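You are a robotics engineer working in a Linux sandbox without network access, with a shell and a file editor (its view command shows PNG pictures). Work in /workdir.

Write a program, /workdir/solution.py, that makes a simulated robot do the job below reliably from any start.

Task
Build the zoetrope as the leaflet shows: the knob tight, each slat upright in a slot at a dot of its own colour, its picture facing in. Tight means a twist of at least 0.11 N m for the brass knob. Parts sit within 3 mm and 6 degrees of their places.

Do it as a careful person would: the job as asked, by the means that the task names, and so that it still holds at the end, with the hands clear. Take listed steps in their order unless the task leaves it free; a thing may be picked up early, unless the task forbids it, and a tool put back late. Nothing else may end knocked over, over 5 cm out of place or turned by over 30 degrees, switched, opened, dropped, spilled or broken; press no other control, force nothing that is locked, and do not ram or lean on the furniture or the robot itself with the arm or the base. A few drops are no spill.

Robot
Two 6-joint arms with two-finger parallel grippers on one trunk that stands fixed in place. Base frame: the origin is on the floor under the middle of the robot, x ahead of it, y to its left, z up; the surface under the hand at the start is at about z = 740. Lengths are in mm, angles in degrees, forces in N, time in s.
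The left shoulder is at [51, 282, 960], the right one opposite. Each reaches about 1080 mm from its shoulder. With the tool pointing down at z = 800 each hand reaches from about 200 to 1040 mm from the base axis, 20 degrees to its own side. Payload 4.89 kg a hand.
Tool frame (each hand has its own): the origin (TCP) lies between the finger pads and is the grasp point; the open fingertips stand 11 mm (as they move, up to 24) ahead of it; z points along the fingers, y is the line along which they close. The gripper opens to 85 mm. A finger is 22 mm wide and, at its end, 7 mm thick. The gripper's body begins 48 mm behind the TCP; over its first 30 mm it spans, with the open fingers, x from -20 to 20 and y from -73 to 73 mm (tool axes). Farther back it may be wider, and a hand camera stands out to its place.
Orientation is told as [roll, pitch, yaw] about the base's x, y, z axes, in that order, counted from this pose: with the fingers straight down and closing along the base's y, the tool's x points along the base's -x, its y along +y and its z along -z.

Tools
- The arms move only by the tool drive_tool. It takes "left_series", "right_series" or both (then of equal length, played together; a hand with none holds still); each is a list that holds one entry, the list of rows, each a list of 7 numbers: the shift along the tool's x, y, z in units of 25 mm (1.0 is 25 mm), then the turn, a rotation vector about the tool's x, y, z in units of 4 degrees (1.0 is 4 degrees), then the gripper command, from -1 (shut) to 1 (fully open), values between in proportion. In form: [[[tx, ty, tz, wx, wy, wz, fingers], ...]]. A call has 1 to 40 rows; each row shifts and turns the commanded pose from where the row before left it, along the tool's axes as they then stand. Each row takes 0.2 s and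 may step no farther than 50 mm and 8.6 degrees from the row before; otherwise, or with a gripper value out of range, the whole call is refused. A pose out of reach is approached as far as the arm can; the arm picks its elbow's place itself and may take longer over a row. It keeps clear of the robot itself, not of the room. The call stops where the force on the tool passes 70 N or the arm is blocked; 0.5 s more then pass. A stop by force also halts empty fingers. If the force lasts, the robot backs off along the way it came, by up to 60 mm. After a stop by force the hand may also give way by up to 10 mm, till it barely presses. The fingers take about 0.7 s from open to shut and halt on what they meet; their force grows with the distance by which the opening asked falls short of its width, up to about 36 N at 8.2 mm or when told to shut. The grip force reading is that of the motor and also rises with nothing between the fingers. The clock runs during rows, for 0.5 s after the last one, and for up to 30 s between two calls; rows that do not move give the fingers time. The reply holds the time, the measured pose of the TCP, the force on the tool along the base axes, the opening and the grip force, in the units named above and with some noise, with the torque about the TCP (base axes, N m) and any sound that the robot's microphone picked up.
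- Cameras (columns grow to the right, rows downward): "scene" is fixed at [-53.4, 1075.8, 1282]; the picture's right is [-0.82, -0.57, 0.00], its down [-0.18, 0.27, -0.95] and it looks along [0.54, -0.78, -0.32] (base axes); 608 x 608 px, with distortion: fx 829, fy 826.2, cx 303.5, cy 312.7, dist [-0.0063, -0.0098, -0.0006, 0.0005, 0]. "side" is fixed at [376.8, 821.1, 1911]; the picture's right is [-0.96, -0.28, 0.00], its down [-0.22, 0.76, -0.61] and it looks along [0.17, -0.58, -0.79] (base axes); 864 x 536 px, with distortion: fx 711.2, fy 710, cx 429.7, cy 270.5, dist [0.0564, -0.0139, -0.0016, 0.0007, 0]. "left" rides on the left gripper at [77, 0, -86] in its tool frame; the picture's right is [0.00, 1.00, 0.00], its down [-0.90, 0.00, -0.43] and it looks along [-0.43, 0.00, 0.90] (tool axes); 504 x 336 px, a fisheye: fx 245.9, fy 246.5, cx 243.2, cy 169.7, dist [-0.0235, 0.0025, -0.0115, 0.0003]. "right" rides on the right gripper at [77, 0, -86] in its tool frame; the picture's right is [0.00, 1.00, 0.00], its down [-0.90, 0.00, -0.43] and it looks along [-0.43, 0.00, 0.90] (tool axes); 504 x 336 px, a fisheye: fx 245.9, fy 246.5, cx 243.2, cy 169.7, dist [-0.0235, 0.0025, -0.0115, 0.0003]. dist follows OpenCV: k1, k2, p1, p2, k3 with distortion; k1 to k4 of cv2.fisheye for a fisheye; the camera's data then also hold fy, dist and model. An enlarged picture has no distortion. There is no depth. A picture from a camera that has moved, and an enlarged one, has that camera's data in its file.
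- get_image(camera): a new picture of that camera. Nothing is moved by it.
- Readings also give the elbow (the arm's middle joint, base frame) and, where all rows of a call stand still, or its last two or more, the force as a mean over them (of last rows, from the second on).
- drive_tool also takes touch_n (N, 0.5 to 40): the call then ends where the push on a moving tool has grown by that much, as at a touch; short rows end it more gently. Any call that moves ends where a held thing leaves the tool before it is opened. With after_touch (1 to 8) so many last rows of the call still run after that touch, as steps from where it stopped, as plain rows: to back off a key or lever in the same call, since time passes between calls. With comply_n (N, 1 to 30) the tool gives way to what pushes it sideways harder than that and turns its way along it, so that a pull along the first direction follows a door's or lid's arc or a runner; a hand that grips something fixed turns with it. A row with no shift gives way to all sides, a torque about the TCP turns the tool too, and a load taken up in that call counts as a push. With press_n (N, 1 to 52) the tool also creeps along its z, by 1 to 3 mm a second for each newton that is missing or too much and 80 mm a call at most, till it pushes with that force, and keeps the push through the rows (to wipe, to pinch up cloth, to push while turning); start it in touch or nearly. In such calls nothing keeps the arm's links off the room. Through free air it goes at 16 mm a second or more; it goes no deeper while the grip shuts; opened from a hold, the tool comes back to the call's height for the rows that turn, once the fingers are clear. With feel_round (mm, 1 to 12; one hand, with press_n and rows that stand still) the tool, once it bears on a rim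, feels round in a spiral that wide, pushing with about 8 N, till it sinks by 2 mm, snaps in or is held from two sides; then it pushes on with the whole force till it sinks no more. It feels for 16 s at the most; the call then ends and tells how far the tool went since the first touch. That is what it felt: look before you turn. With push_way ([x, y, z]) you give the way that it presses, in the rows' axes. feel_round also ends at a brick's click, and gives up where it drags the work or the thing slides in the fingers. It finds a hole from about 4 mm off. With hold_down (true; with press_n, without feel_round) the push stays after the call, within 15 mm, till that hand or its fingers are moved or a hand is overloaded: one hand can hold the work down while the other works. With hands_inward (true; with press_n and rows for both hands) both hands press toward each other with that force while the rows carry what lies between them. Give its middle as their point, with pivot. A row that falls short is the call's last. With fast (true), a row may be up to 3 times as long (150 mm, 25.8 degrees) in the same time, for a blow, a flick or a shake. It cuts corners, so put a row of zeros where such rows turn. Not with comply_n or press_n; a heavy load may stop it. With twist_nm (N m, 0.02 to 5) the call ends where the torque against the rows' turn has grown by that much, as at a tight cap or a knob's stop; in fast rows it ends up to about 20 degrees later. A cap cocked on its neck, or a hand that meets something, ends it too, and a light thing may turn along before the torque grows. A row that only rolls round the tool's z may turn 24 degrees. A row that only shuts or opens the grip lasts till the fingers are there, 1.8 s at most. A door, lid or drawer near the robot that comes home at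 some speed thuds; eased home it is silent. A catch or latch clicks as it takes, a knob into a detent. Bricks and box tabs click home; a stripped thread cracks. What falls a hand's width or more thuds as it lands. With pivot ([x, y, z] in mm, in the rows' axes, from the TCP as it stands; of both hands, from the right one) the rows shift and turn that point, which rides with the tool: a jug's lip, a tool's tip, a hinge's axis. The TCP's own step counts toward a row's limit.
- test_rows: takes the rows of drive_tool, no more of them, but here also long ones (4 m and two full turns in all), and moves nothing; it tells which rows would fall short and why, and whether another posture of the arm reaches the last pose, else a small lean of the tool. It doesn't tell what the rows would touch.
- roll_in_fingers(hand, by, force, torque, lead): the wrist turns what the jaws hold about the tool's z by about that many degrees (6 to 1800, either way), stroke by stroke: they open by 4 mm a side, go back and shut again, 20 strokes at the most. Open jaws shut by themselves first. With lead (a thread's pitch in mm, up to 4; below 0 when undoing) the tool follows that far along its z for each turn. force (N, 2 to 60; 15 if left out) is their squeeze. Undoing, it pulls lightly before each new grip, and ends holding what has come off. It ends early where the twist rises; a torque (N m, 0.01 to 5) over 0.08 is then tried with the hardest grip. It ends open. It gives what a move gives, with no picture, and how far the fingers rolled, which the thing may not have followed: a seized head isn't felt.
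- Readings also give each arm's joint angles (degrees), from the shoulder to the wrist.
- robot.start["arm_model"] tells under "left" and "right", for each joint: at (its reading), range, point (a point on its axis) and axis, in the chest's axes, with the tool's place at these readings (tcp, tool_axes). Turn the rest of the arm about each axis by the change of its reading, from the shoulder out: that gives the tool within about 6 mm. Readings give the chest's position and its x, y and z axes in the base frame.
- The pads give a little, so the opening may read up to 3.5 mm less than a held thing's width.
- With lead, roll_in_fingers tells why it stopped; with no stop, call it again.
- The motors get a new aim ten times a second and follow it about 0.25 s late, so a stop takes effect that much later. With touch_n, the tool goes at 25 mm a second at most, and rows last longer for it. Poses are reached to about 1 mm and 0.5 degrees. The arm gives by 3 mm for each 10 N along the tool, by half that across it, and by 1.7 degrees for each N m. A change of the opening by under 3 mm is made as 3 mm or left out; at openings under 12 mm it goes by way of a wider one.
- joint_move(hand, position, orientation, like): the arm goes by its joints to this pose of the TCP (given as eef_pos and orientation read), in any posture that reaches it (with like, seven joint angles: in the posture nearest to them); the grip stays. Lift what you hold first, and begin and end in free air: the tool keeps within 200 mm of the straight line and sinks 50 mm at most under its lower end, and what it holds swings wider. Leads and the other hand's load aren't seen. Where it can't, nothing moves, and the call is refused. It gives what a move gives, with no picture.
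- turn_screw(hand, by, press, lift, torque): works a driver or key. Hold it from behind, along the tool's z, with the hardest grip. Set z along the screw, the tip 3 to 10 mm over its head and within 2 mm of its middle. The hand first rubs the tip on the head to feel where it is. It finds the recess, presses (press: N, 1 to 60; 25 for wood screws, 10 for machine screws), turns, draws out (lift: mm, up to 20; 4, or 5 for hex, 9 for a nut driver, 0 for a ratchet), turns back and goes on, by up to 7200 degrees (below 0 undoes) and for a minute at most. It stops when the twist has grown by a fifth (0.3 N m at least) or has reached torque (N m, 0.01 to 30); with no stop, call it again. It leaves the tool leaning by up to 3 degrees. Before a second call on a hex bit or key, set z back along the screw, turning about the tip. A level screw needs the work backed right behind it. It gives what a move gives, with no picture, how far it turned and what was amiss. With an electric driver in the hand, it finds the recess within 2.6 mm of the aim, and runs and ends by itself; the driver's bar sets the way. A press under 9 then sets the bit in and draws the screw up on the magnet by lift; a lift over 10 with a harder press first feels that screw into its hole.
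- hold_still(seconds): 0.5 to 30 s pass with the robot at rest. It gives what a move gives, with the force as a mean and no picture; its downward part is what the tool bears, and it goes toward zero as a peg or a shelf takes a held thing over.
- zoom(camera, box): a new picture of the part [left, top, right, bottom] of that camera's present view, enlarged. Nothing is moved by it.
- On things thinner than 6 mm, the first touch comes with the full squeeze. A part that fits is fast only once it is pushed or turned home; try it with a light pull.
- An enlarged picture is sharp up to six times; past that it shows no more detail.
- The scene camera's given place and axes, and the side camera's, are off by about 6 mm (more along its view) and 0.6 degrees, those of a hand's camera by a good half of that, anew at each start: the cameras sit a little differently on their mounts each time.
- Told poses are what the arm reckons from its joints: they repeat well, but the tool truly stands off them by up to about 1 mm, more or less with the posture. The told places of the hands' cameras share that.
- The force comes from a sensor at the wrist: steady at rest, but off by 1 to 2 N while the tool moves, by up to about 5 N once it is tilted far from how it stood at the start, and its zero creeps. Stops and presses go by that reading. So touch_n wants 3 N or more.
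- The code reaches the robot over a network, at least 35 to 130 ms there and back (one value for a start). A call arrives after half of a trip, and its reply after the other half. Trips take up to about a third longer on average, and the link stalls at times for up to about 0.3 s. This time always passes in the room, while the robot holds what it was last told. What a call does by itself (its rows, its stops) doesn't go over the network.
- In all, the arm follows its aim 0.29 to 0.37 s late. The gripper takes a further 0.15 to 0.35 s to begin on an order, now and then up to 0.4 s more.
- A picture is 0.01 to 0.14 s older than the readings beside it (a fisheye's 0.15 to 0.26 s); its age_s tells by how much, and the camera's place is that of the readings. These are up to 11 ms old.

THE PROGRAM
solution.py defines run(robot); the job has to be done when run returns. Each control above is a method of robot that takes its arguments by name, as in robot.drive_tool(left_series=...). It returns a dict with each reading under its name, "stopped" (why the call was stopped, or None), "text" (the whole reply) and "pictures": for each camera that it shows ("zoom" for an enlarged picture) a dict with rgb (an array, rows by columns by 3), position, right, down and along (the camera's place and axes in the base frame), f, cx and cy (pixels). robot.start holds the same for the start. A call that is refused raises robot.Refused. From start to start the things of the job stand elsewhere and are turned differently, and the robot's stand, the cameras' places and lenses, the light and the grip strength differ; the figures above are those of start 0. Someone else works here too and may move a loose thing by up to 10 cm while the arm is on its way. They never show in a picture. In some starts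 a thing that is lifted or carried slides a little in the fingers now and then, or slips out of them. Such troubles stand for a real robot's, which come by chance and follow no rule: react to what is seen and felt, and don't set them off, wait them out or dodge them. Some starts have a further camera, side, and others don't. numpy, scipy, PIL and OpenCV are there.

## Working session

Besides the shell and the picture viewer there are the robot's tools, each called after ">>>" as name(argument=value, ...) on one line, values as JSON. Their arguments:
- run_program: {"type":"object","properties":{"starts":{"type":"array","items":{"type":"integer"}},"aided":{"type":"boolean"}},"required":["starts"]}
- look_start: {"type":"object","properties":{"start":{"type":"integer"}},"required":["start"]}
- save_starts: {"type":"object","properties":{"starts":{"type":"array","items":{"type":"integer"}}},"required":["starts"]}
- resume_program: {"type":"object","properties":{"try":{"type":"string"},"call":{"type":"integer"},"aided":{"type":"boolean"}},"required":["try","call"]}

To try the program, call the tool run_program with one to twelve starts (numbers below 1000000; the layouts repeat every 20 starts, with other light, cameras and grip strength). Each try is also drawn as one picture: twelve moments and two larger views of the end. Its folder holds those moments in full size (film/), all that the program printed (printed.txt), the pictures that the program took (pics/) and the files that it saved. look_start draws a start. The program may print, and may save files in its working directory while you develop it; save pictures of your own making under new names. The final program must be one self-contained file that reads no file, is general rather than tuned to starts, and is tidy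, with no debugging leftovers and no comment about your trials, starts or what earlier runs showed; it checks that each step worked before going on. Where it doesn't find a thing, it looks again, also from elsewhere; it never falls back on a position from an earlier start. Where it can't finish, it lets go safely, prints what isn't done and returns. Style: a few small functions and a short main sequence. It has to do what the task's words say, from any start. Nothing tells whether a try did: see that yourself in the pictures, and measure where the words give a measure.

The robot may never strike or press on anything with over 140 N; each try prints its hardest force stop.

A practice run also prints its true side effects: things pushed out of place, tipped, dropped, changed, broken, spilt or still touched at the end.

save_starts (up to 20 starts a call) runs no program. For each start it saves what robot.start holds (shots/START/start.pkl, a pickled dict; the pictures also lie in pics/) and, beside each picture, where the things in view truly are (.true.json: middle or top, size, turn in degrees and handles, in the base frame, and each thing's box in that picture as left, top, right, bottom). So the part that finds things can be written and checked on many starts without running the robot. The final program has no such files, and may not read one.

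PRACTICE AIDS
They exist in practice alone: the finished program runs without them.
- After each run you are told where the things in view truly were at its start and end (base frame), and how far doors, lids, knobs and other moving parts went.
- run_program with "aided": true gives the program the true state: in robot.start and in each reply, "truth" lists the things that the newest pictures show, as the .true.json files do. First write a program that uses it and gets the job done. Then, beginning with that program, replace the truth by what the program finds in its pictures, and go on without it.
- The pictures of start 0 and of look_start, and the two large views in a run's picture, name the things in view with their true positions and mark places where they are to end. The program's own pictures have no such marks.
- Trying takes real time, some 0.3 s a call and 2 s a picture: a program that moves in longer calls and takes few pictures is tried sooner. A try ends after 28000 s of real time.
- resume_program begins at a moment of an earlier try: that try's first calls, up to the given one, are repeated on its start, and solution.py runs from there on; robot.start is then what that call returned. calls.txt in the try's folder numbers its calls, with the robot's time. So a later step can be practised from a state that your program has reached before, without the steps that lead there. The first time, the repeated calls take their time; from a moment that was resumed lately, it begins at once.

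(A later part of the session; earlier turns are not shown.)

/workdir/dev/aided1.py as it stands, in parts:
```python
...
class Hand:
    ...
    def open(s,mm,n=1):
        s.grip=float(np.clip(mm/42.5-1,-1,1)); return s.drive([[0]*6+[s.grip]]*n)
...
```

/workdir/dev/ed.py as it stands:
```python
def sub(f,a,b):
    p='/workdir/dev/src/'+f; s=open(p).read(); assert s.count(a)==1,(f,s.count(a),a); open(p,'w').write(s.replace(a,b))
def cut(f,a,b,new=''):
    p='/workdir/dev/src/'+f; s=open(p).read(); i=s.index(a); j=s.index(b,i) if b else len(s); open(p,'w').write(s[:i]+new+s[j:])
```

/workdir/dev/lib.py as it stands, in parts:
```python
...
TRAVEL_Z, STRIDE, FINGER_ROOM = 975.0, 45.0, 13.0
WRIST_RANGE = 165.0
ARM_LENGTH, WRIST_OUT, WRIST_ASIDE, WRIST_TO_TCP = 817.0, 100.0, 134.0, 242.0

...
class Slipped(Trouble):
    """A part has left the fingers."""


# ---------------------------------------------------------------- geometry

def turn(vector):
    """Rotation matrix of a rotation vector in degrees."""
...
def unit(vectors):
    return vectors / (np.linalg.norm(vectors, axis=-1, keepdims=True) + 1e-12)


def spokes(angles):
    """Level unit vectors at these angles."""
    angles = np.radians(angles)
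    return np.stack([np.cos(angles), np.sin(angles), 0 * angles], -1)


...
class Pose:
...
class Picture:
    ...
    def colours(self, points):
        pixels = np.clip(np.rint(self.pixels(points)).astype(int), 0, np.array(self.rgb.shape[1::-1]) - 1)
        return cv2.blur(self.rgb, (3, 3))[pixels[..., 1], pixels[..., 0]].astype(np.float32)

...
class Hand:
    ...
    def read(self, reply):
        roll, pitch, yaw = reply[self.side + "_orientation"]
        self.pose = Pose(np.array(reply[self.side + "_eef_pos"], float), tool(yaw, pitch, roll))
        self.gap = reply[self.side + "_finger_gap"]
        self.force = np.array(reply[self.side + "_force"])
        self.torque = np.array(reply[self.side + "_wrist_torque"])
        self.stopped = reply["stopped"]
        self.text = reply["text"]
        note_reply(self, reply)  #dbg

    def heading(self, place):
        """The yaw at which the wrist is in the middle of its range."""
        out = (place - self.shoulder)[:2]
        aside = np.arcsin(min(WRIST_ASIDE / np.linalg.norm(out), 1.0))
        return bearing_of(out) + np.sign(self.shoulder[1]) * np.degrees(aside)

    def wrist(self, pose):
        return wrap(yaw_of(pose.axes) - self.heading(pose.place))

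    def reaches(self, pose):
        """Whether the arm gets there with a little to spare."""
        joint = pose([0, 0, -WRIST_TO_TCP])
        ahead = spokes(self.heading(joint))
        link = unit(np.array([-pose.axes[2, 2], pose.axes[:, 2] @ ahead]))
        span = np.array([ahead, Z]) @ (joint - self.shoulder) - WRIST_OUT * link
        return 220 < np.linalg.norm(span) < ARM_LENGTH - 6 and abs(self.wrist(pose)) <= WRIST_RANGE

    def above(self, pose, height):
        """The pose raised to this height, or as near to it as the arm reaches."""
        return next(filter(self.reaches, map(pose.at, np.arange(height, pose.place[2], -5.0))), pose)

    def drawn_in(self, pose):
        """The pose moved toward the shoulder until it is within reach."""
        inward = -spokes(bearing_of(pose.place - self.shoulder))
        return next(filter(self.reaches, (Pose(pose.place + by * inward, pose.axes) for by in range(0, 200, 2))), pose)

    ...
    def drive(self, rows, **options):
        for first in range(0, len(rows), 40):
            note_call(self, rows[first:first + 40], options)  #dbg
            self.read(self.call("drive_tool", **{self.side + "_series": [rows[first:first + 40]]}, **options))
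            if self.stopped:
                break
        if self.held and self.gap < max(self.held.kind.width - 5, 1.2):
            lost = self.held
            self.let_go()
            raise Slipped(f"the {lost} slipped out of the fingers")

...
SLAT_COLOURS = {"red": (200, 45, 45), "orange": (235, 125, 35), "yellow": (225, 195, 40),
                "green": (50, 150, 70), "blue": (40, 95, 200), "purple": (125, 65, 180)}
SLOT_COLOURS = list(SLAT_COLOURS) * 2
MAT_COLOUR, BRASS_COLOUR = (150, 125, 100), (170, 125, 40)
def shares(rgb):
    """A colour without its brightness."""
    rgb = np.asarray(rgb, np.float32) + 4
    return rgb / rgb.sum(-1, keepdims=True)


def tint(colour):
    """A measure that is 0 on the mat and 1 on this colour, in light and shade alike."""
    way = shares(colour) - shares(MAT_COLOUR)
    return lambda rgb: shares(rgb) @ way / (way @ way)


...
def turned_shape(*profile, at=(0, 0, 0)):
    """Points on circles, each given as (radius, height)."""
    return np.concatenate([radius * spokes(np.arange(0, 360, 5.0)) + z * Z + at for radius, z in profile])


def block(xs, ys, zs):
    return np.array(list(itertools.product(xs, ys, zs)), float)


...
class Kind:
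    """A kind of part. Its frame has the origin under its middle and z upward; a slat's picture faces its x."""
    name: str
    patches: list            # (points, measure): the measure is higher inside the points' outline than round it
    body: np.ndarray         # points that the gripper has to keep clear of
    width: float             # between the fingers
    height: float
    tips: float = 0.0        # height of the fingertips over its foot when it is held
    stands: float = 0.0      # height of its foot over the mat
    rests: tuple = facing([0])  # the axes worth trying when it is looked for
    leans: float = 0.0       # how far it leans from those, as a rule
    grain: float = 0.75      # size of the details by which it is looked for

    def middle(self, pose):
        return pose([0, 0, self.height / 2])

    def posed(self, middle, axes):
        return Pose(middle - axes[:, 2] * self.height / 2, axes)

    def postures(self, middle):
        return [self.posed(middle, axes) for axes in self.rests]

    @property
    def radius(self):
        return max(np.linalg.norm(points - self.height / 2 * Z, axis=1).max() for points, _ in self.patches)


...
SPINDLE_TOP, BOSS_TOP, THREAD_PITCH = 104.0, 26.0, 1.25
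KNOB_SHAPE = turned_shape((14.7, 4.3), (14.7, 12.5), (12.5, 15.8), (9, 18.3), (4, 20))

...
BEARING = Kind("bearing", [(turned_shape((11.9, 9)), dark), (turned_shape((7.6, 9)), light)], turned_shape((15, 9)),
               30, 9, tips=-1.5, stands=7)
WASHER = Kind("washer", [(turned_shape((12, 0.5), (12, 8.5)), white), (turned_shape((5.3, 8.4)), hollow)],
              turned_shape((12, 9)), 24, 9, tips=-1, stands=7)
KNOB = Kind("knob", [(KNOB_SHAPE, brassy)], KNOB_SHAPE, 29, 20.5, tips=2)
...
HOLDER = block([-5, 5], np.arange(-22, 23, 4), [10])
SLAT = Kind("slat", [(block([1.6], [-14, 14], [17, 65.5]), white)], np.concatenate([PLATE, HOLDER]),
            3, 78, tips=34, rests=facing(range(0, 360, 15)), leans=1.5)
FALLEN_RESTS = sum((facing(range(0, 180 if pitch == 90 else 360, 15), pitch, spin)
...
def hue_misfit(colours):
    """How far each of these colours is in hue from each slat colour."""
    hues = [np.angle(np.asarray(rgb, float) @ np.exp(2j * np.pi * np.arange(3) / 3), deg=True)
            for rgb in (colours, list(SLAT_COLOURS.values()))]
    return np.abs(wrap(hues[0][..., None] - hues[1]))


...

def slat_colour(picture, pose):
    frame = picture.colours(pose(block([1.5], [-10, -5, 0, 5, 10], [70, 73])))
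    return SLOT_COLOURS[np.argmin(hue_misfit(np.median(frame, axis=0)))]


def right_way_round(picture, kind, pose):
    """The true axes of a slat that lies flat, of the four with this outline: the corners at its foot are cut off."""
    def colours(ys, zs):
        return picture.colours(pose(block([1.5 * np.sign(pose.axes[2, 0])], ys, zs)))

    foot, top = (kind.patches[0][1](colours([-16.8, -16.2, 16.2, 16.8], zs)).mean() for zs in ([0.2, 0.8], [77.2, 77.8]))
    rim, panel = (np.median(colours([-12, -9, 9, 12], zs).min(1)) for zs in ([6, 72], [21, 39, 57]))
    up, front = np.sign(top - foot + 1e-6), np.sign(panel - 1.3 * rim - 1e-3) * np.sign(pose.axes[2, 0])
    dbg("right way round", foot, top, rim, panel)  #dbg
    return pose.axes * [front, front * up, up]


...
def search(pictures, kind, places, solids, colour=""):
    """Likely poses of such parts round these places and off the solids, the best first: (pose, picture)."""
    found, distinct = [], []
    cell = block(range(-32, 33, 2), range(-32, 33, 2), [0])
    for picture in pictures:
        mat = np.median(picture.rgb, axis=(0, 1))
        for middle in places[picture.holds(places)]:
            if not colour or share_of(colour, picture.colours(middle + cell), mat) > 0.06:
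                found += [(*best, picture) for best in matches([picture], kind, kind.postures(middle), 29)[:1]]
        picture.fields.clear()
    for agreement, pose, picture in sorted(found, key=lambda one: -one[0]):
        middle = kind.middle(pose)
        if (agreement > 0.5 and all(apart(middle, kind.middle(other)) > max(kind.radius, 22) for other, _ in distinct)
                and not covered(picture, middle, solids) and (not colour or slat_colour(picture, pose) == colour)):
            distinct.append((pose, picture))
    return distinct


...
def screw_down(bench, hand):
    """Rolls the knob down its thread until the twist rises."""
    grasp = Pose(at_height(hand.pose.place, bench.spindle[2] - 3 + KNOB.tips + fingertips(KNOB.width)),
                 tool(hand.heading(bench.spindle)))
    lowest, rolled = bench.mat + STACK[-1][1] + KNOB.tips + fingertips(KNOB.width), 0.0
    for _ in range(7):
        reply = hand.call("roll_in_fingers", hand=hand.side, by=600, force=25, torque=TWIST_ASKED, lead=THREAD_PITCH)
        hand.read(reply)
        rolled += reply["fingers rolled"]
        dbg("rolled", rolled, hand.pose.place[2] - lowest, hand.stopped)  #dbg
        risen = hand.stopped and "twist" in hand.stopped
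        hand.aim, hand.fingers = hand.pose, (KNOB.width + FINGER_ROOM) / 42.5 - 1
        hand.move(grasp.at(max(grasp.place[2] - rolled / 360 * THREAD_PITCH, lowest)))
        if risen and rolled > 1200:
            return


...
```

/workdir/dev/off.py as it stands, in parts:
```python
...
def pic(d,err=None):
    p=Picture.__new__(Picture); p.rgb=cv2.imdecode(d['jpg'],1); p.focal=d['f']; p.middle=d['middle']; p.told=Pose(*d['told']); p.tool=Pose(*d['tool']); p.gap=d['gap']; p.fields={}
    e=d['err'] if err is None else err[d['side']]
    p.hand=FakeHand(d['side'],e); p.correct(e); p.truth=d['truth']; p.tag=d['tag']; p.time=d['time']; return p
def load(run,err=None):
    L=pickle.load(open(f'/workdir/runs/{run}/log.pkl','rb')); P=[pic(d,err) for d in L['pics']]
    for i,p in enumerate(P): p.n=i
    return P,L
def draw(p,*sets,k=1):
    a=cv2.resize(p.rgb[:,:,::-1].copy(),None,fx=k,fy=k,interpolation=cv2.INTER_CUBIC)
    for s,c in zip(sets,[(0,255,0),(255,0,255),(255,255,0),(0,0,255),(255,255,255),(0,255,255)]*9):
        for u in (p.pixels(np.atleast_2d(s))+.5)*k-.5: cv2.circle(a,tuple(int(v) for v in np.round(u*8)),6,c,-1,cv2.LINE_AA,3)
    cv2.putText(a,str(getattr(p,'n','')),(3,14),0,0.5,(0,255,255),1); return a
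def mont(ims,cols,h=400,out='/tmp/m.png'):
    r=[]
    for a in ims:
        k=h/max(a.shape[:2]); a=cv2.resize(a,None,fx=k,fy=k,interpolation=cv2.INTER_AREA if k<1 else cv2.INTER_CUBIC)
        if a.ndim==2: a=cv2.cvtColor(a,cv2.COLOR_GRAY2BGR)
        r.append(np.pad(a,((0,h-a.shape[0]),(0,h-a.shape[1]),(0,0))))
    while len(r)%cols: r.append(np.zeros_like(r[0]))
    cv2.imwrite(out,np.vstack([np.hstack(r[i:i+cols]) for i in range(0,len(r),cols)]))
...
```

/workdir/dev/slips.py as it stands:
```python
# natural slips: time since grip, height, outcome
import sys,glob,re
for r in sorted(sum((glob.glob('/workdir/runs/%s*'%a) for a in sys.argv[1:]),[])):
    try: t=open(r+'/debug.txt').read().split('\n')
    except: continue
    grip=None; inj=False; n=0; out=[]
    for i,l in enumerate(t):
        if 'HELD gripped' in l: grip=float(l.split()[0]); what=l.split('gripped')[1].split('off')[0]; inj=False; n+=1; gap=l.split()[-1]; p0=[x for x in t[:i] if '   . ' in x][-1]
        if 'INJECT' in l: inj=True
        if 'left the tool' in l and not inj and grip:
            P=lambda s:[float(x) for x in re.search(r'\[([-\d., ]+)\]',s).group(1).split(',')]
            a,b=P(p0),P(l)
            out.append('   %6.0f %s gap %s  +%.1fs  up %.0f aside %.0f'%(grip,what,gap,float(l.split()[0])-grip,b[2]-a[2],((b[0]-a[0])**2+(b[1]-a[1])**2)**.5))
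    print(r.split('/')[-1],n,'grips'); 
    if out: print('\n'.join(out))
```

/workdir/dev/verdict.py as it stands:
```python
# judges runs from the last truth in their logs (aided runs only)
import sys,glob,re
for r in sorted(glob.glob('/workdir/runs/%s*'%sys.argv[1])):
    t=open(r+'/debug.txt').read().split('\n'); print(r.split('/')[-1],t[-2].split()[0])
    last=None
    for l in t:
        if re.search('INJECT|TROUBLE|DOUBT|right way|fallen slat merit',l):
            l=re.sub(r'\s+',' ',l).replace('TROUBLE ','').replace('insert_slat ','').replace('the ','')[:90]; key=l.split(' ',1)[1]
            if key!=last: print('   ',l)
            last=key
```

```bash
cd /workdir && awk '$1>=1315 && $1<=1563' runs/022_start56/debug.txt | grep -v '   \. \|photograph\|^     ' | cut -c1-130; grep -E 'yellow fallen' runs/022_start25/debug.txt | grep -E 'confirm|measure' | head -20
```

```text
1315.2 INJECT drop orange slat [ 794.4 -165.7  975.1]
1321.2 TROUBLE insert_slat the orange slat slipped out of the fingers
1325.0    pic 103 look<view<look_at_disc<insert_slat<insist
1325.0 disc right [ 739.69 -109.71  796.91] 14.44 0.92
1325.0 filled [0, 1, 2, 3, 4, 5, 6]
1329.0    pic 104 look<view<view_of<confirm<examine
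1329.0 confirm orange slat [ 788.57 -173.02  838.79] 0.39
1333.2    pic 105 look<view<view_of<confirm<examine
1333.2 confirm orange slat [ 806.99 -157.75  842.37] 0.44
1338.6    pic 106 look<view<view_of<confirm<examine
1338.6 confirm orange slat [ 807.03 -154.31  841.21] 0.32
1338.6 TROUBLE insert_slat the orange slat is not where it was seen
1383.4 survey 
1383.4 strays 
1422.9    pic 119 look<view<look_at_disc<insert_slat<insist
1422.9 disc left [ 740.27 -110.07  796.83] 14.27 0.92
1422.9 filled [0, 1, 2, 3, 4, 5, 6]
1450.3    pic 120 look<view<look_at_disc<insert_slat<insist
1450.3 disc left [ 740.35 -109.97  796.95] 14.63 0.92
1450.3 filled [0, 1, 2, 3, 4, 5, 6]
1454.7    pic 121 look<view<view_of<confirm<examine
1454.7 confirm orange slat [822.52 205.02 785.35] 0.49
1458.9    pic 122 look<view<view_of<confirm<examine
1458.9 confirm orange slat [819.16 218.85 786.3 ] 0.79
1462.3    pic 123 look<view<view_of<measure<examine
1466.7    pic 124 look<view<view_of<measure<examine
1466.7 measure orange slat [827.2  204.68 769.55] tilt 4.46 0.62
1466.7 take orange slat merit -0.0 of 1
1466.7 grasp [825.88 204.01 788.5 ] yaw 102.87 lean 4.46 width 3.0
1484.5 HELD gripped orange slat off [244.4   83.23 -83.46] tilt 0 gap 2.7
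1488.6 HELD lifted orange slat off [248.7   96.9  102.29] tilt 0 gap 2.7
1506.1 sunk orange slat (0.0, 0.0, 0) -45.73 of 22 moved [ 0.2  -1.47]
1514.5 sunk orange slat (-2.2, 0.0, 0) -45.43 of 22 moved [ 0.24 -1.04]
1532.7 sunk orange slat (0.0, -2.2, 0) 17.47 of 22 moved [ 0.07 -0.53]
1537.7 PLACED orange slat off [ 23.81  28.17 -28.69] tilt 103
1543.2    pic 125 look<view<look_at_disc<insert_slat<insist
1543.2 disc left [ 740.25 -109.47  796.9 ] 16.51 0.92
1543.2 DOUBTFUL slot 7 0.0
1543.2 filled [0, 1, 2, 3, 4, 5, 6]
1543.2 TROUBLE insert_slat the orange slat does not stand in its slot
1553.0    pic 126 look<view<view_of<confirm<examine
1553.0 confirm orange fallen slat [ 737.32 -167.73  792.59] 0.26
1557.4    pic 127 look<view<view_of<confirm<examine
1557.4 confirm orange fallen slat [ 755.83 -170.61  794.78] 0.37
1562.9    pic 128 look<view<view_of<confirm<examine
1562.9 confirm orange fallen slat [ 754.1  -124.92  795.96] 0.31
1562.9 TROUBLE insert_slat the orange fallen slat is not where it was seen
3303.7 confirm yellow fallen slat [780.63  81.65 796.99] 0.81
3313.1 measure yellow fallen slat [780.26  75.49 798.79] tilt 23.65 0.19
3320.3 measure yellow fallen slat [781.03  93.96 785.3 ] tilt 18.21 0.19
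3320.3 measure yellow fallen slat [771.91  74.64 833.7 ] tilt 28.1 0.16
3329.8 measure yellow fallen slat [779.31  76.87 795.55] tilt 18.21 0.24
3329.8 measure yellow fallen slat [782.92  46.97 733.97] tilt 70.83 0.34
3329.8 measure yellow fallen slat [775.32  74.44 826.13] tilt 19.55 0.3
3337.2 measure yellow fallen slat [782.2   80.02 785.07] tilt 18.71 0.33
3337.2 measure yellow fallen slat [761.56  80.91 847.28] tilt 21.77 0.4
3337.2 measure yellow fallen slat [777.05  75.81 840.17] tilt 20.86 0.12
3337.2 measure yellow fallen slat [769.28  81.49 813.3 ] tilt 22.69 0.29
3343.1 confirm yellow fallen slat [799.14  16.77 760.73] 0.78
3353.1 measure yellow fallen slat [782.48  17.41 809.44] tilt 41.1 0.25
3360.9 measure yellow fallen slat [783.84  17.77 799.41] tilt 22.97 0.12
3360.9 measure yellow fallen slat [788.64  15.56 799.23] tilt 22.9 0.14
3370.8 measure yellow fallen slat [798.65  19.63 796.11] tilt 25.58 0.11
3370.8 measure yellow fallen slat [780.23  14.47 748.33] tilt 76.13 0.21
3370.8 measure yellow fallen slat [782.02  38.26 769.  ] tilt 26.64 0.22
3378.6 measure yellow fallen slat [824.69  23.27 742.75] tilt 21.56 0.15
3378.6 measure yellow fallen slat [778.12  22.62 815.02] tilt 22.05 0.29
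```

```bash
cd /workdir/dev && cat > _a.py <<'E'
from off import *
L=pickle.load(open('/workdir/runs/022_start56/log.pkl','rb'))
ims=[]
for i in (103,104,122,123,125,126,127,128):
    p=pic(L['pics'][i]); p.n=i; ims.append(draw(p))
mont(ims,4,380)
E
python _a.py
```

```text
(no output)
```

View /tmp/m.png

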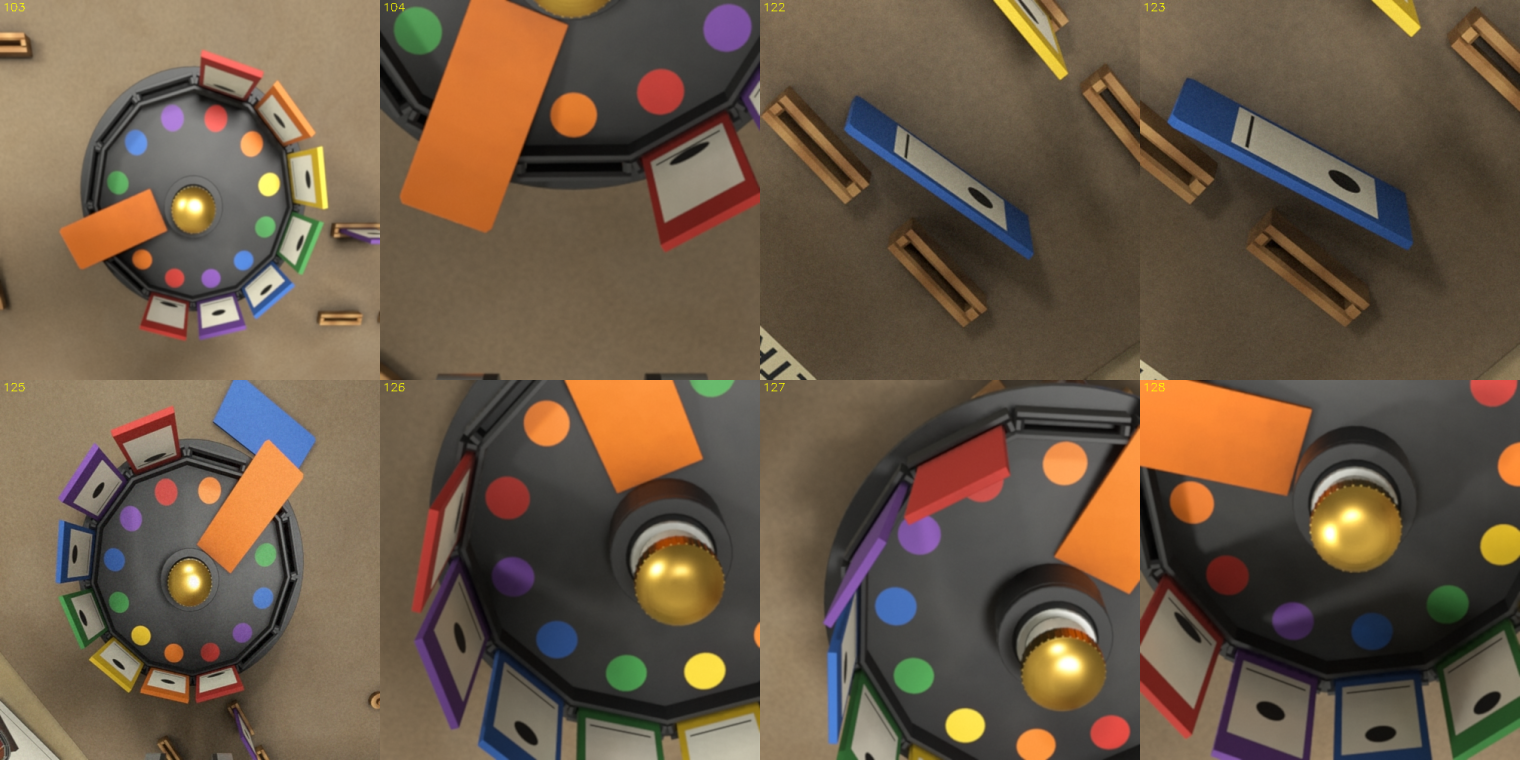

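```bash
cd /workdir/dev && cat > _a.py <<'E'
from off import *
import glob,collections
S=collections.defaultdict(list)
for r in sorted(glob.glob('/workdir/runs/02[02]_*')):
    try: L=pickle.load(open(r+'/log.pkl','rb'))
    except Exception as e: continue
    loc=collections.defaultdict(list)
    for i,d in enumerate(L['pics']):
        if 'confirm' not in d['tag'] and 'measure' not in d['tag']: continue
        f=[x for x in d.get('fits',[]) if 'slat' in x[0]]
        if not f: continue
        f=max(f,key=lambda x:x[3])
        if f[3]<0.93: continue
        p=pic(d); pose=Pose(f[1],f[2])
        top=np.median(p.colours(pose(block([1.5],[-10,-5,0,5,10],[70,73]))),axis=0)
        c=SLOT_COLOURS[np.argmin(hue_misfit(top))]; m=tint(SLAT_COLOURS[c])
        foot=np.median(p.colours(pose(block([1.5],[-10,-5,0,5,10],[13,15]))),axis=0)
        loc[c].append((m(top),m(foot)))
        if f[0]=='slat' and abs(pose.place[2]-749)<2:
            w=np.median(p.colours(pose(block([-4,4],[-20.5,20.5],[10]))),axis=0); loc['wood'].append((tint(SLAT_COLOURS['orange'])(w),tint(SLAT_COLOURS['yellow'])(w)))
    print(r[-11:],' '.join('%s %.2f/%.2f'%(c[:3],*np.min(v,0)) for c,v in sorted(loc.items()) if c!='wood'),'wood',np.percentile(loc['wood'],90,axis=0) if loc['wood'] else '')
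    del L
E
python _a.py
```

```text
020_start41  wood 
020_start42 blu 0.49/0.40 gre 0.50/0.40 ora 0.34/-0.81 pur 0.46/0.39 red 1.02/0.95 yel 1.37/1.25 wood [0.64 0.67]
020_start43 blu 0.57/0.48 gre 0.56/0.48 ora 1.31/1.25 pur 0.51/0.42 red 1.02/0.91 yel 1.37/1.25 wood [0.61 0.65]
020_start45 blu 0.47/0.41 gre 0.51/0.36 ora 1.40/1.32 pur 0.43/0.35 red 1.06/1.00 yel 1.44/1.33 wood [0.88 0.9 ]
020_start46 blu 0.54/0.47 gre 0.55/0.41 ora 1.31/1.14 pur 0.52/0.42 red 1.00/0.98 yel 1.34/1.18 wood [0.64 0.67]
020_start47 blu 0.57/0.47 gre 0.53/0.40 ora 1.31/1.24 pur 0.52/0.41 red 1.02/0.95 yel 1.33/1.23 wood [0.67 0.69]
020_start48 blu 0.49/0.45 gre 0.49/0.38 ora 1.28/1.19 pur 0.44/0.38 red 0.95/0.87 yel 1.26/1.15 wood [0.67 0.75]
020_start50 blu 0.55/0.48 gre 0.54/0.42 ora 1.31/1.20 pur 0.52/-0.16 red 1.01/0.90 yel 1.34/0.17 wood [0.76 0.84]
020_start51 blu 0.48/0.42 gre 0.53/0.45 ora 1.36/1.28 pur 0.48/0.34 red 1.00/0.96 yel 1.41/1.28 wood [0.69 0.72]
020_start53 blu 0.53/0.43 gre 0.52/0.45 ora 1.23/1.15 pur 0.51/0.40 red 0.95/0.90 yel 1.31/1.25 wood [0.72 0.71]
020_start55  wood 
020_start59 blu 0.51/0.44 gre 0.53/0.41 ora 1.30/1.22 pur 0.50/0.38 red 1.02/0.95 yel 1.33/1.24 wood [0.75 0.75]
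022_start24 blu 0.46/-0.11 gre 0.50/0.40 ora 1.33/1.24 pur 0.44/-0.09 red 1.05/0.94 yel 1.36/1.22 wood [0.78 0.78]
022_start25 blu 0.51/0.43 gre 0.54/0.43 ora 1.27/1.14 pur 0.52/0.45 red 0.91/0.75 yel 0.94/1.03 wood [0.76 0.79]
022_start32 blu 0.50/-0.08 gre 0.54/0.43 ora 1.31/1.19 pur 0.50/0.38 red 0.99/0.94 yel 0.91/1.04 wood [0.78 0.74]
022_start49 blu 0.37/-0.07 gre 0.53/0.46 ora 1.32/1.20 pur 0.48/-0.12 red 1.00/0.92 yel 1.32/1.22 wood [0.7 0.7]
022_start56 blu 0.50/0.45 gre 0.55/0.41 ora 1.27/1.23 pur 0.48/0.36 red 1.03/0.92 yel 1.09/0.11 wood [0.75 0.75]
022_start60 blu 0.53/0.46 gre 0.52/0.42 ora 1.27/1.18 pur 0.48/-0.11 red 0.98/0.83 yel 1.31/1.18 wood [0.66 0.66]
022_start62 blu 0.52/0.46 gre 0.51/0.39 ora 1.34/1.26 pur 0.50/-0.09 red 1.03/0.96 yel 1.35/1.23 wood [0.75 0.73]
022_start67 blu 0.52/0.46 gre 0.54/0.42 ora 1.30/1.16 pur 0.41/0.38 red 0.98/0.85 yel 1.31/1.13 wood [0.7  0.72]
```

```bash
cd /workdir && awk '$1>=3700 && $1<=3753' runs/022_start25/debug.txt | cut -c1-170 | grep -v ' 1 rows  \|pic' | tail -12; echo;  awk '$1>=4840 && $1<=4918' runs/022_start25/debug.txt | cut -c1-170 | grep -v ' 1 rows  \|pic'| grep -v '   \. . [0-9]* rows  '; echo; awk '$1>=3440 && $1<=3480' runs/022_start56/debug.txt | cut -c1-170 | grep -v ' 1 rows  \|pic' | tail -9; python dev/verdict.py 022_start60;  python dev/verdict.py 022_start62
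```

```text
3725.4    . l 11 rows  [621.2, 28.0, 915.2] [0.3, 0.2, 45.3] gap 46.8 F [-1.3, -0.5, -0.5] T [0.09, -0.2, 0.02]  
3730.8    . l 17 rows  [621.0, 91.7, 915.7] [-0.3, -0.1, -44.7] gap 46.8 F [-1.1, 0.1, 0.1] T [0.0, -0.18, 0.02]  
3731.8 measure blue fallen slat [651.93  60.73 751.33] tilt 90.02 0.98
3735.5    . l 12 rows  [729.8, 60.2, 911.6] [-0.1, 0.0, 0.0] gap 46.8 F [-1.4, 0.0, 0.2] T [0.01, -0.21, 0.02]  
3736.5 right way round -0.0472471 0.3436064 70.5 64.0
3736.5 take blue fallen slat merit -4.2 of 1
3736.5 grasp [643.56  38.24 768.71] yaw 69.58 lean 0.0 width 34.01
3742.7    . l 15 rows  [644.3, 37.7, 909.5] [0.0, 0.0, 69.7] gap 46.8 F [-0.7, -0.1, 0.4] T [0.04, -0.13, 0.02]  
3748.5    . l 24 rows {'touch_n': 5.0} [644.2, 36.9, 793.9] [0.0, 0.0, 69.7] gap 46.8 F [-1.2, 0.0, -0.1] T [0.02, -0.19, 0.03]  
3750.5    . l 9 rows {'touch_n': 5.0} [643.5, 36.9, 781.7] [-0.2, 0.0, 69.7] gap 46.8 F [-2.5, 0.7, 0.3] T [-0.07, -0.26, -0.02] stopped in row 7 (left hand): the force o
3752.6    . l 6 rows  [644.1, 37.3, 812.1] [0.0, 0.0, 69.7] gap 46.8 F [-0.9, -0.2, -0.6] T [0.04, -0.13, 0.0]  
3752.6 TROUBLE insert_slat the fingers missed the blue fallen slat

4844.8 confirm orange fallen slat [814.4  163.46 760.35] 0.68
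4854.8 measure orange fallen slat [818.   166.05 750.87] tilt 89.66 0.61
4854.8 take orange fallen slat merit -0.1 of 20
4854.8 grasp [818.   166.05 775.92] yaw -89.9 lean 0.0 width 4.92
4867.0    . l 22 rows {'touch_n': 5.0} [818.3, 165.4, 801.1] [0.0, -0.1, -89.9] gap 17.6 F [-1.3, -0.7, 0.3] T [0.13, -0.22, 0.01]  
4869.6    . l 9 rows {'touch_n': 5.0} [818.1, 165.3, 775.9] [0.0, -0.1, -89.9] gap 17.6 F [-1.0, -0.8, 0.6] T [0.14, -0.18, 0.02]  
4877.2 TROUBLE insert_slat the fingers missed the orange fallen slat
4882.6 confirm orange fallen slat [540.42 457.15 759.9 ] 0.88
4892.6 measure orange fallen slat [552.85 461.62 730.56] tilt 92.01 0.81
4892.6 take orange fallen slat merit 5.1 of 36
4892.6 grasp [552.85 461.62 755.62] yaw 89.16 lean 0.0 width 5.58
4906.7    . l 26 rows {'touch_n': 5.0} [553.4, 462.8, 781.7] [0.0, -0.1, 89.4] gap 17.6 F [-1.9, 0.2, 0.2] T [-0.01, -0.31, 0.01]  
4909.0    . l 9 rows {'touch_n': 5.0} [553.5, 462.6, 764.7] [0.0, 0.0, 89.4] gap 17.6 F [-1.7, 0.3, 0.9] T [-0.03, -0.22, 0.01] stopped in row 8 (left hand): the force on
4917.6 TROUBLE insert_slat the fingers missed the orange fallen slat

3461.3    . r 10 rows  [646.9, -158.7, 976.6] [0.1, 0.0, 45.1] gap 84.8 F [0.0, -0.9, 0.5] T [0.09, -0.03, 0.0]  
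3466.2    . r 15 rows  [646.8, -94.8, 976.5] [0.0, 0.4, -45.1] gap 84.8 F [0.4, -1.0, 0.3] T [0.12, -0.02, 0.0]  
3467.2 measure orange fallen slat [ 678.85 -127.08  813.55] tilt 103.99 0.71
3467.2 take orange fallen slat merit -4.7 of 1
3467.2 grasp [ 648.64 -134.62  835.19] yaw 13.87 lean 20.0 width 34.04
3474.4    . r 15 rows  [648.2, -133.9, 907.8] [0.1, -20.1, 13.9] gap 46.8 F [-1.0, -0.9, 0.9] T [0.1, -0.14, 0.02]  
3476.2    . r 10 rows {'touch_n': 5.0} [648.7, -133.7, 893.0] [0.2, -20.2, 13.8] gap 46.8 F [-0.9, -0.5, 2.6] T [0.08, -0.11, 0.0] stopped in row 6 (right hand): the forc
3478.2    . r 6 rows  [648.1, -133.9, 922.6] [0.1, -20.1, 13.9] gap 46.8 F [-0.8, -0.9, 0.7] T [0.1, -0.11, 0.02]  
3478.2 TROUBLE insert_slat the fingers missed the orange fallen slat
022_start60 2629.5
    1514.6 INJECT drop purple slat [ 539.2 -139.2 974.3]
    1520.3 purple slat slipped out of fingers
    1537.5 purple slat is not where it was seen
    1602.5 take purple fallen slat merit 3.4 of 32
    1668.5 right way round 0.3570013 -0.046972916 72.5 67.5
    1668.5 take purple fallen slat merit -4.0 of 1
    1715.4 drive_tool was refused: row 6 steps farther than a row can; nothing moved
    1749.3 purple slat is not where it was seen
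    1764.6 purple fallen slat is not where it was seen
    1854.1 take purple fallen slat merit 3.7 of 15
    1926.7 right way round 0.3581989 0.002331989 76.5 208.5
    1926.7 take purple fallen slat merit -3.9 of 1
    1972.5 drive_tool was refused: row 6 steps farther than a row can; nothing moved
    2006.4 purple slat is not where it was seen
    2025.8 purple fallen slat is not where it was seen
    2106.5 right hand has no way to take purple slat
    2153.3 purple fallen slat is not where it was seen
    2274.4 right hand has no way to take purple slat
    2314.0 purple fallen slat is not where it was seen
    2356.4 take purple fallen slat merit 2.1 of 2
    2417.8 right way round 0.3711491 -0.009012295 64.5 63.0
    2417.8 left hand has no way to take purple fallen slat
    2435.9 purple fallen slat is not where it was seen
    2503.3 take purple fallen slat merit 4.7 of 20
    2575.3 right way round 0.3921947 -0.03741415 72.5 68.5
    2575.3 take purple fallen slat merit -4.9 of 1
    2621.1 drive_tool was refused: row 6 steps farther than a row can; nothing moved
022_start62 2467.5
    1681.5 INJECT drop purple slat [786.4 27.4 973.7]
    1687.1 purple slat slipped out of fingers
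    1701.7 purple slat is not where it was seen
    1770.0 take purple fallen slat merit -3.5 of 4
    1791.3 fingers missed purple fallen slat
    1827.5 left hand has no way to take purple fallen slat
    1846.7 purple fallen slat is not where it was seen
    1923.0 purple slat is not where it was seen
    1935.5 take purple fallen slat merit 0.3 of 9
    1957.5 fingers missed purple fallen slat
    1971.7 purple fallen slat is not where it was seen
    2052.5 take purple fallen slat merit 3.9 of 33
    2067.6 fingers missed purple fallen slat
    2086.1 purple fallen slat is not where it was seen
    2111.2 take purple fallen slat merit 3.9 of 33
    2129.0 fingers missed purple fallen slat
    2143.0 purple fallen slat is not where it was seen
    2209.3 take purple fallen slat merit 3.9 of 33
    2224.2 fingers missed purple fallen slat
    2237.8 take purple fallen slat merit 3.9 of 33
    2251.9 fingers missed purple fallen slat
    2296.1 purple fallen slat is not where it was seen
    2373.0 purple slat is not where it was seen
    2386.8 take purple fallen slat merit 3.9 of 33
    2401.5 fingers missed purple fallen slat
    2415.1 take purple fallen slat merit 3.9 of 33
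    2429.1 fingers missed purple fallen slat
    2443.6 purple fallen slat is not where it was seen
```

```bash
cd /workdir && awk '$1>=2026 && $1<=2107' runs/022_start60/debug.txt | cut -c1-170 | grep -v '   \. \|pic' | tail -12; echo; awk '$1>=2460 && $1<=2482' runs/022_start49/debug.txt | cut -c1-170 | grep -v '   \. \|pic' | tail -5;  awk '$1>=2390 && $1<=2418' runs/022_start60/debug.txt | cut -c1-170 | grep -v '   \. \|pic' | tail; grep -m1 'spindle right' runs/022_start60/debug.txt; awk '$1>=2356 && $1<=2400' runs/022_start60/debug.txt | cut -c1-170 | grep -v ' 1 rows\|pic' | head -14
```

```text
2029.9 confirm purple fallen slat [527.48  26.24 795.85] 0.71
2033.9 confirm purple fallen slat [529.26  10.8  796.97] 0.5
2039.1 confirm purple fallen slat [524.47  24.18 795.  ] 0.51
2039.1 TROUBLE insert_slat the purple fallen slat is not where it was seen
2081.3 survey 
2081.3 strays 
2095.3 disc right [640.5   39.93 797.25] 26.55 1.0
2095.3 filled [0, 1, 2, 3, 4, 5, 6, 7, 8, 9, 10]
2099.1 confirm purple slat [526.94  26.11 789.55] 1.0
2106.5 measure purple slat [527.07  25.82 788.66] tilt 0.11 1.0
2106.5 TROUBLE insert_slat the right hand has no way to take the purple slat

2469.0 disc right [588.8  -55.27 797.21] 16.24 1.0
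2469.0 filled [0, 1, 2, 3, 4, 5, 6, 7, 8, 9, 11]
2473.0 confirm blue slat [472.86 -75.02 790.4 ] 1.0
2481.0 measure blue slat [473.36 -75.54 789.57] tilt 0.61 1.0
2481.0 TROUBLE insert_slat the right hand has no way to take the blue slat
2395.3 disc right [640.57  39.94 797.29] 26.56 1.0
2395.3 filled [0, 1, 2, 3, 4, 5, 6, 7, 8, 9, 10]
2404.3 confirm purple fallen slat [470.04  99.15 749.16] 0.69
2413.5 measure purple fallen slat [449.55 107.89 751.28] tilt 89.92 0.98
2417.8 right way round 0.3711491 -0.009012295 64.5 63.0
2417.8 TROUBLE insert_slat the left hand has no way to take the purple fallen slat
334.2 spindle right [641.02  39.84 853.16] 1.0
2356.4 measure purple fallen slat [545.08  35.79 757.14] tilt 13.83 0.24
2356.4 measure purple fallen slat [530.27  19.18 801.99] tilt 17.15 0.21
2356.4 measure purple fallen slat [526.71  25.58 787.86] tilt 0.26 0.85
2356.4 take purple fallen slat merit 2.1 of 2
2356.4 grasp [520.89  19.66 830.35] yaw 45.11 lean 20.0 width 3.0
2367.1    . r 27 rows  [520.9, 20.2, 909.7] [0.2, -20.0, 45.2] gap 16.3 F [1.4, -0.8, -0.8] T [0.14, 0.16, 0.09]  
2370.0    . r 11 rows {'touch_n': 5.0} [520.7, 20.4, 855.4] [0.2, -20.0, 45.2] gap 16.3 F [0.8, -1.4, -0.7] T [0.2, 0.08, 0.1]  
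2372.5    . r 9 rows {'touch_n': 5.0} [519.9, 19.7, 830.9] [0.2, -20.0, 45.2] gap 16.3 F [0.9, -1.0, -1.0] T [0.16, 0.08, 0.08]  
2374.6 HELD gripped purple slat off [-153.1  -130.58   -1.28] tilt 3 gap 3.0
2376.6    . r 6 rows  [519.9, 19.6, 848.2] [0.2, -20.0, 45.2] gap 3.0 F [1.2, -0.5, -1.4] T [0.11, 0.1, 0.05]  
2378.2    . r 5 rows  [520.3, 18.8, 975.3] [0.2, -20.0, 45.2] gap 3.0 F [0.5, -0.9, -0.9] T [0.13, 0.04, 0.05]  
2378.2 HELD lifted purple slat off [-104.12 -130.2   134.56] tilt 3 gap 3.0
2381.2    . r 11 rows  [489.2, 117.4, 909.0] [-11.9, 0.0, 64.8] gap 3.0 F [0.5, -1.3, -0.6] T [0.17, 0.07, 0.04]  
2385.3    . r 19 rows {'touch_n': 5.0} [489.6, 117.6, 832.7] [-11.9, -0.1, 64.8] gap 3.0 F [1.3, -0.9, 0.3] T [0.18, 0.17, 0.03] stopped in row 18 (right hand): the force
```

```bash
cd /workdir && cp -r dev/src dev/src_v5 && cat dev/ed.py
cat > dev/_e.py <<'E'
from ed import *
C,P,G,B,H,U=['/workdir/dev/src/%s.py'%n for n in ('10_core','20_parts','30_edges','40_bench','50_handle','60_build')]
sub(C,'''    """A part has left the fingers."""
''','''    """A part has left the fingers."""


class Hindered(Trouble):
    """The fingers cannot get at a part."""
''')
cut(C,'    def reaches(self, pose):','    def above(self','''    def stretch(self, pose):
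        """How far the arm has to stretch for this pose."""
        joint = pose([0, 0, -WRIST_TO_TCP])
        ahead = spokes(self.heading(joint))
        link = unit(np.array([-pose.axes[2, 2], pose.axes[:, 2] @ ahead]))
        return np.linalg.norm(np.array([ahead, Z]) @ (joint - self.shoulder) - WRIST_OUT * link)

    def reaches(self, pose):
        return LEAST_STRETCH < self.stretch(pose) < MOST_STRETCH and abs(self.wrist(pose)) <= WRIST_RANGE

''')
sub(C,'''WRIST_RANGE = 165.0
ARM_LENGTH, WRIST_OUT, WRIST_ASIDE, WRIST_TO_TCP = 817.0, 100.0, 134.0, 242.0''','''LEAST_STRETCH, MOST_STRETCH, WRIST_RANGE = 220.0, 811.0, 165.0
WRIST_OUT, WRIST_ASIDE, WRIST_TO_TCP = 100.0, 134.0, 242.0''')
sub(C,'''        """The pose moved toward the shoulder until it is within reach."""''','''        """The pose moved toward the shoulder until the arm is long enough for it."""''')
sub(C,'''        return next(filter(self.reaches, (Pose(pose.place + by * inward, pose.axes) for by in range(0, 200, 2))), pose)''',
'''        poses = (Pose(pose.place + by * inward, pose.axes) for by in range(0, 200, 2))
        return next((one for one in poses if self.stretch(one) < MOST_STRETCH), pose)''')
sub(C,'''        if self.held and self.gap < max(self.held.kind.width - 5, 1.2):''','''        if self.held and (self.gap < max(self.held.kind.width - 5, 1.2) or "left the tool" in self.stopped):''')
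sub(C,'''self.stopped = reply["stopped"]
        self.text = reply["text"]
''','''self.stopped = reply["stopped"] or ""
''')
sub(U,'''        risen = hand.stopped and "twist" in hand.stopped''','''        risen = "twist" in hand.stopped''')

sub(P,'''    return lambda rgb: shares(rgb) @ way / (way @ way)''','''    return lambda rgb: (shares(rgb) - shares(MAT_COLOUR)) @ way / (way @ way)''')
sub(P,'''    stands: float = 0.0      # height of its foot over the mat
''','''    stands: float = 0.0      # height of its foot over the mat
    seat: tuple = ()         # points of the peg or holder that it comes on
''')
sub(P,'''KNOB_SHAPE = turned''','''PEG = turned_shape((9, 0), (5, 9))
KNOB_SHAPE = turned''')
sub(P,'tips=-1.5, stands=7)','tips=-1.5, stands=7, seat=PEG)')
sub(P,'tips=-1, stands=7)','tips=-1, stands=7, seat=PEG)')
sub(P,'3, 78, tips=34, rests','3, 78, tips=34, seat=HOLDER, rests')
cut(P,'def slat_colour(','def right_way_round(','''def slat_colour(picture, kind, pose, vivid=0.45):
    """The colour of a slat's frame; none if it is as dull as wood."""
    heights = [70, 73] if kind is SLAT else [4, 8, 70, 74]
    frame = np.median(picture.colours(pose(block([1.5], [-10, -5, 0, 5, 10], heights))), axis=0)
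    colour = SLOT_COLOURS[np.argmin(hue_misfit(frame))]
    return colour if tint(SLAT_COLOURS[colour])(frame) > vivid else ""


''')
sub(G,'slat_colour(picture, pose) == colour','slat_colour(picture, kind, pose) == colour')
E
cd dev && python _e.py && grep -n "slat_colour" src/*.py
```

```text
def sub(f,a,b):
    p='/workdir/dev/src/'+f; s=open(p).read(); assert s.count(a)==1,(f,s.count(a),a); open(p,'w').write(s.replace(a,b))
def cut(f,a,b,new=''):
    p='/workdir/dev/src/'+f; s=open(p).read(); i=s.index(a); j=s.index(b,i) if b else len(s); open(p,'w').write(s[:i]+new+s[j:])Traceback (most recent call last):
  File "/workdir/dev/_e.py", line 3, in <module>
    sub(C,'''    """A part has left the fingers."""
    ~~~^^^^^^^^^^^^^^^^^^^^^^^^^^^^^^^^^^^^^^^^^^^^
    ''','''    """A part has left the fingers."""
    ^^^^^^^^^^^^^^^^^^^^^^^^^^^^^^^^^^^^^^^^^^^^^
    ...<3 lines>...
        """The fingers cannot get at a part."""
        ^^^^^^^^^^^^^^^^^^^^^^^^^^^^^^^^^^^^^^^
    ''')
    ^^^^
  File "/workdir/dev/ed.py", line 2, in sub
    p='/workdir/dev/src/'+f; s=open(p).read(); assert s.count(a)==1,(f,s.count(a),a); open(p,'w').write(s.replace(a,b))
                               ~~~~^^^
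FileNotFoundError: [Errno 2] No such file or directory: '/workdir/dev/src//workdir/dev/src/10_core.py'
```

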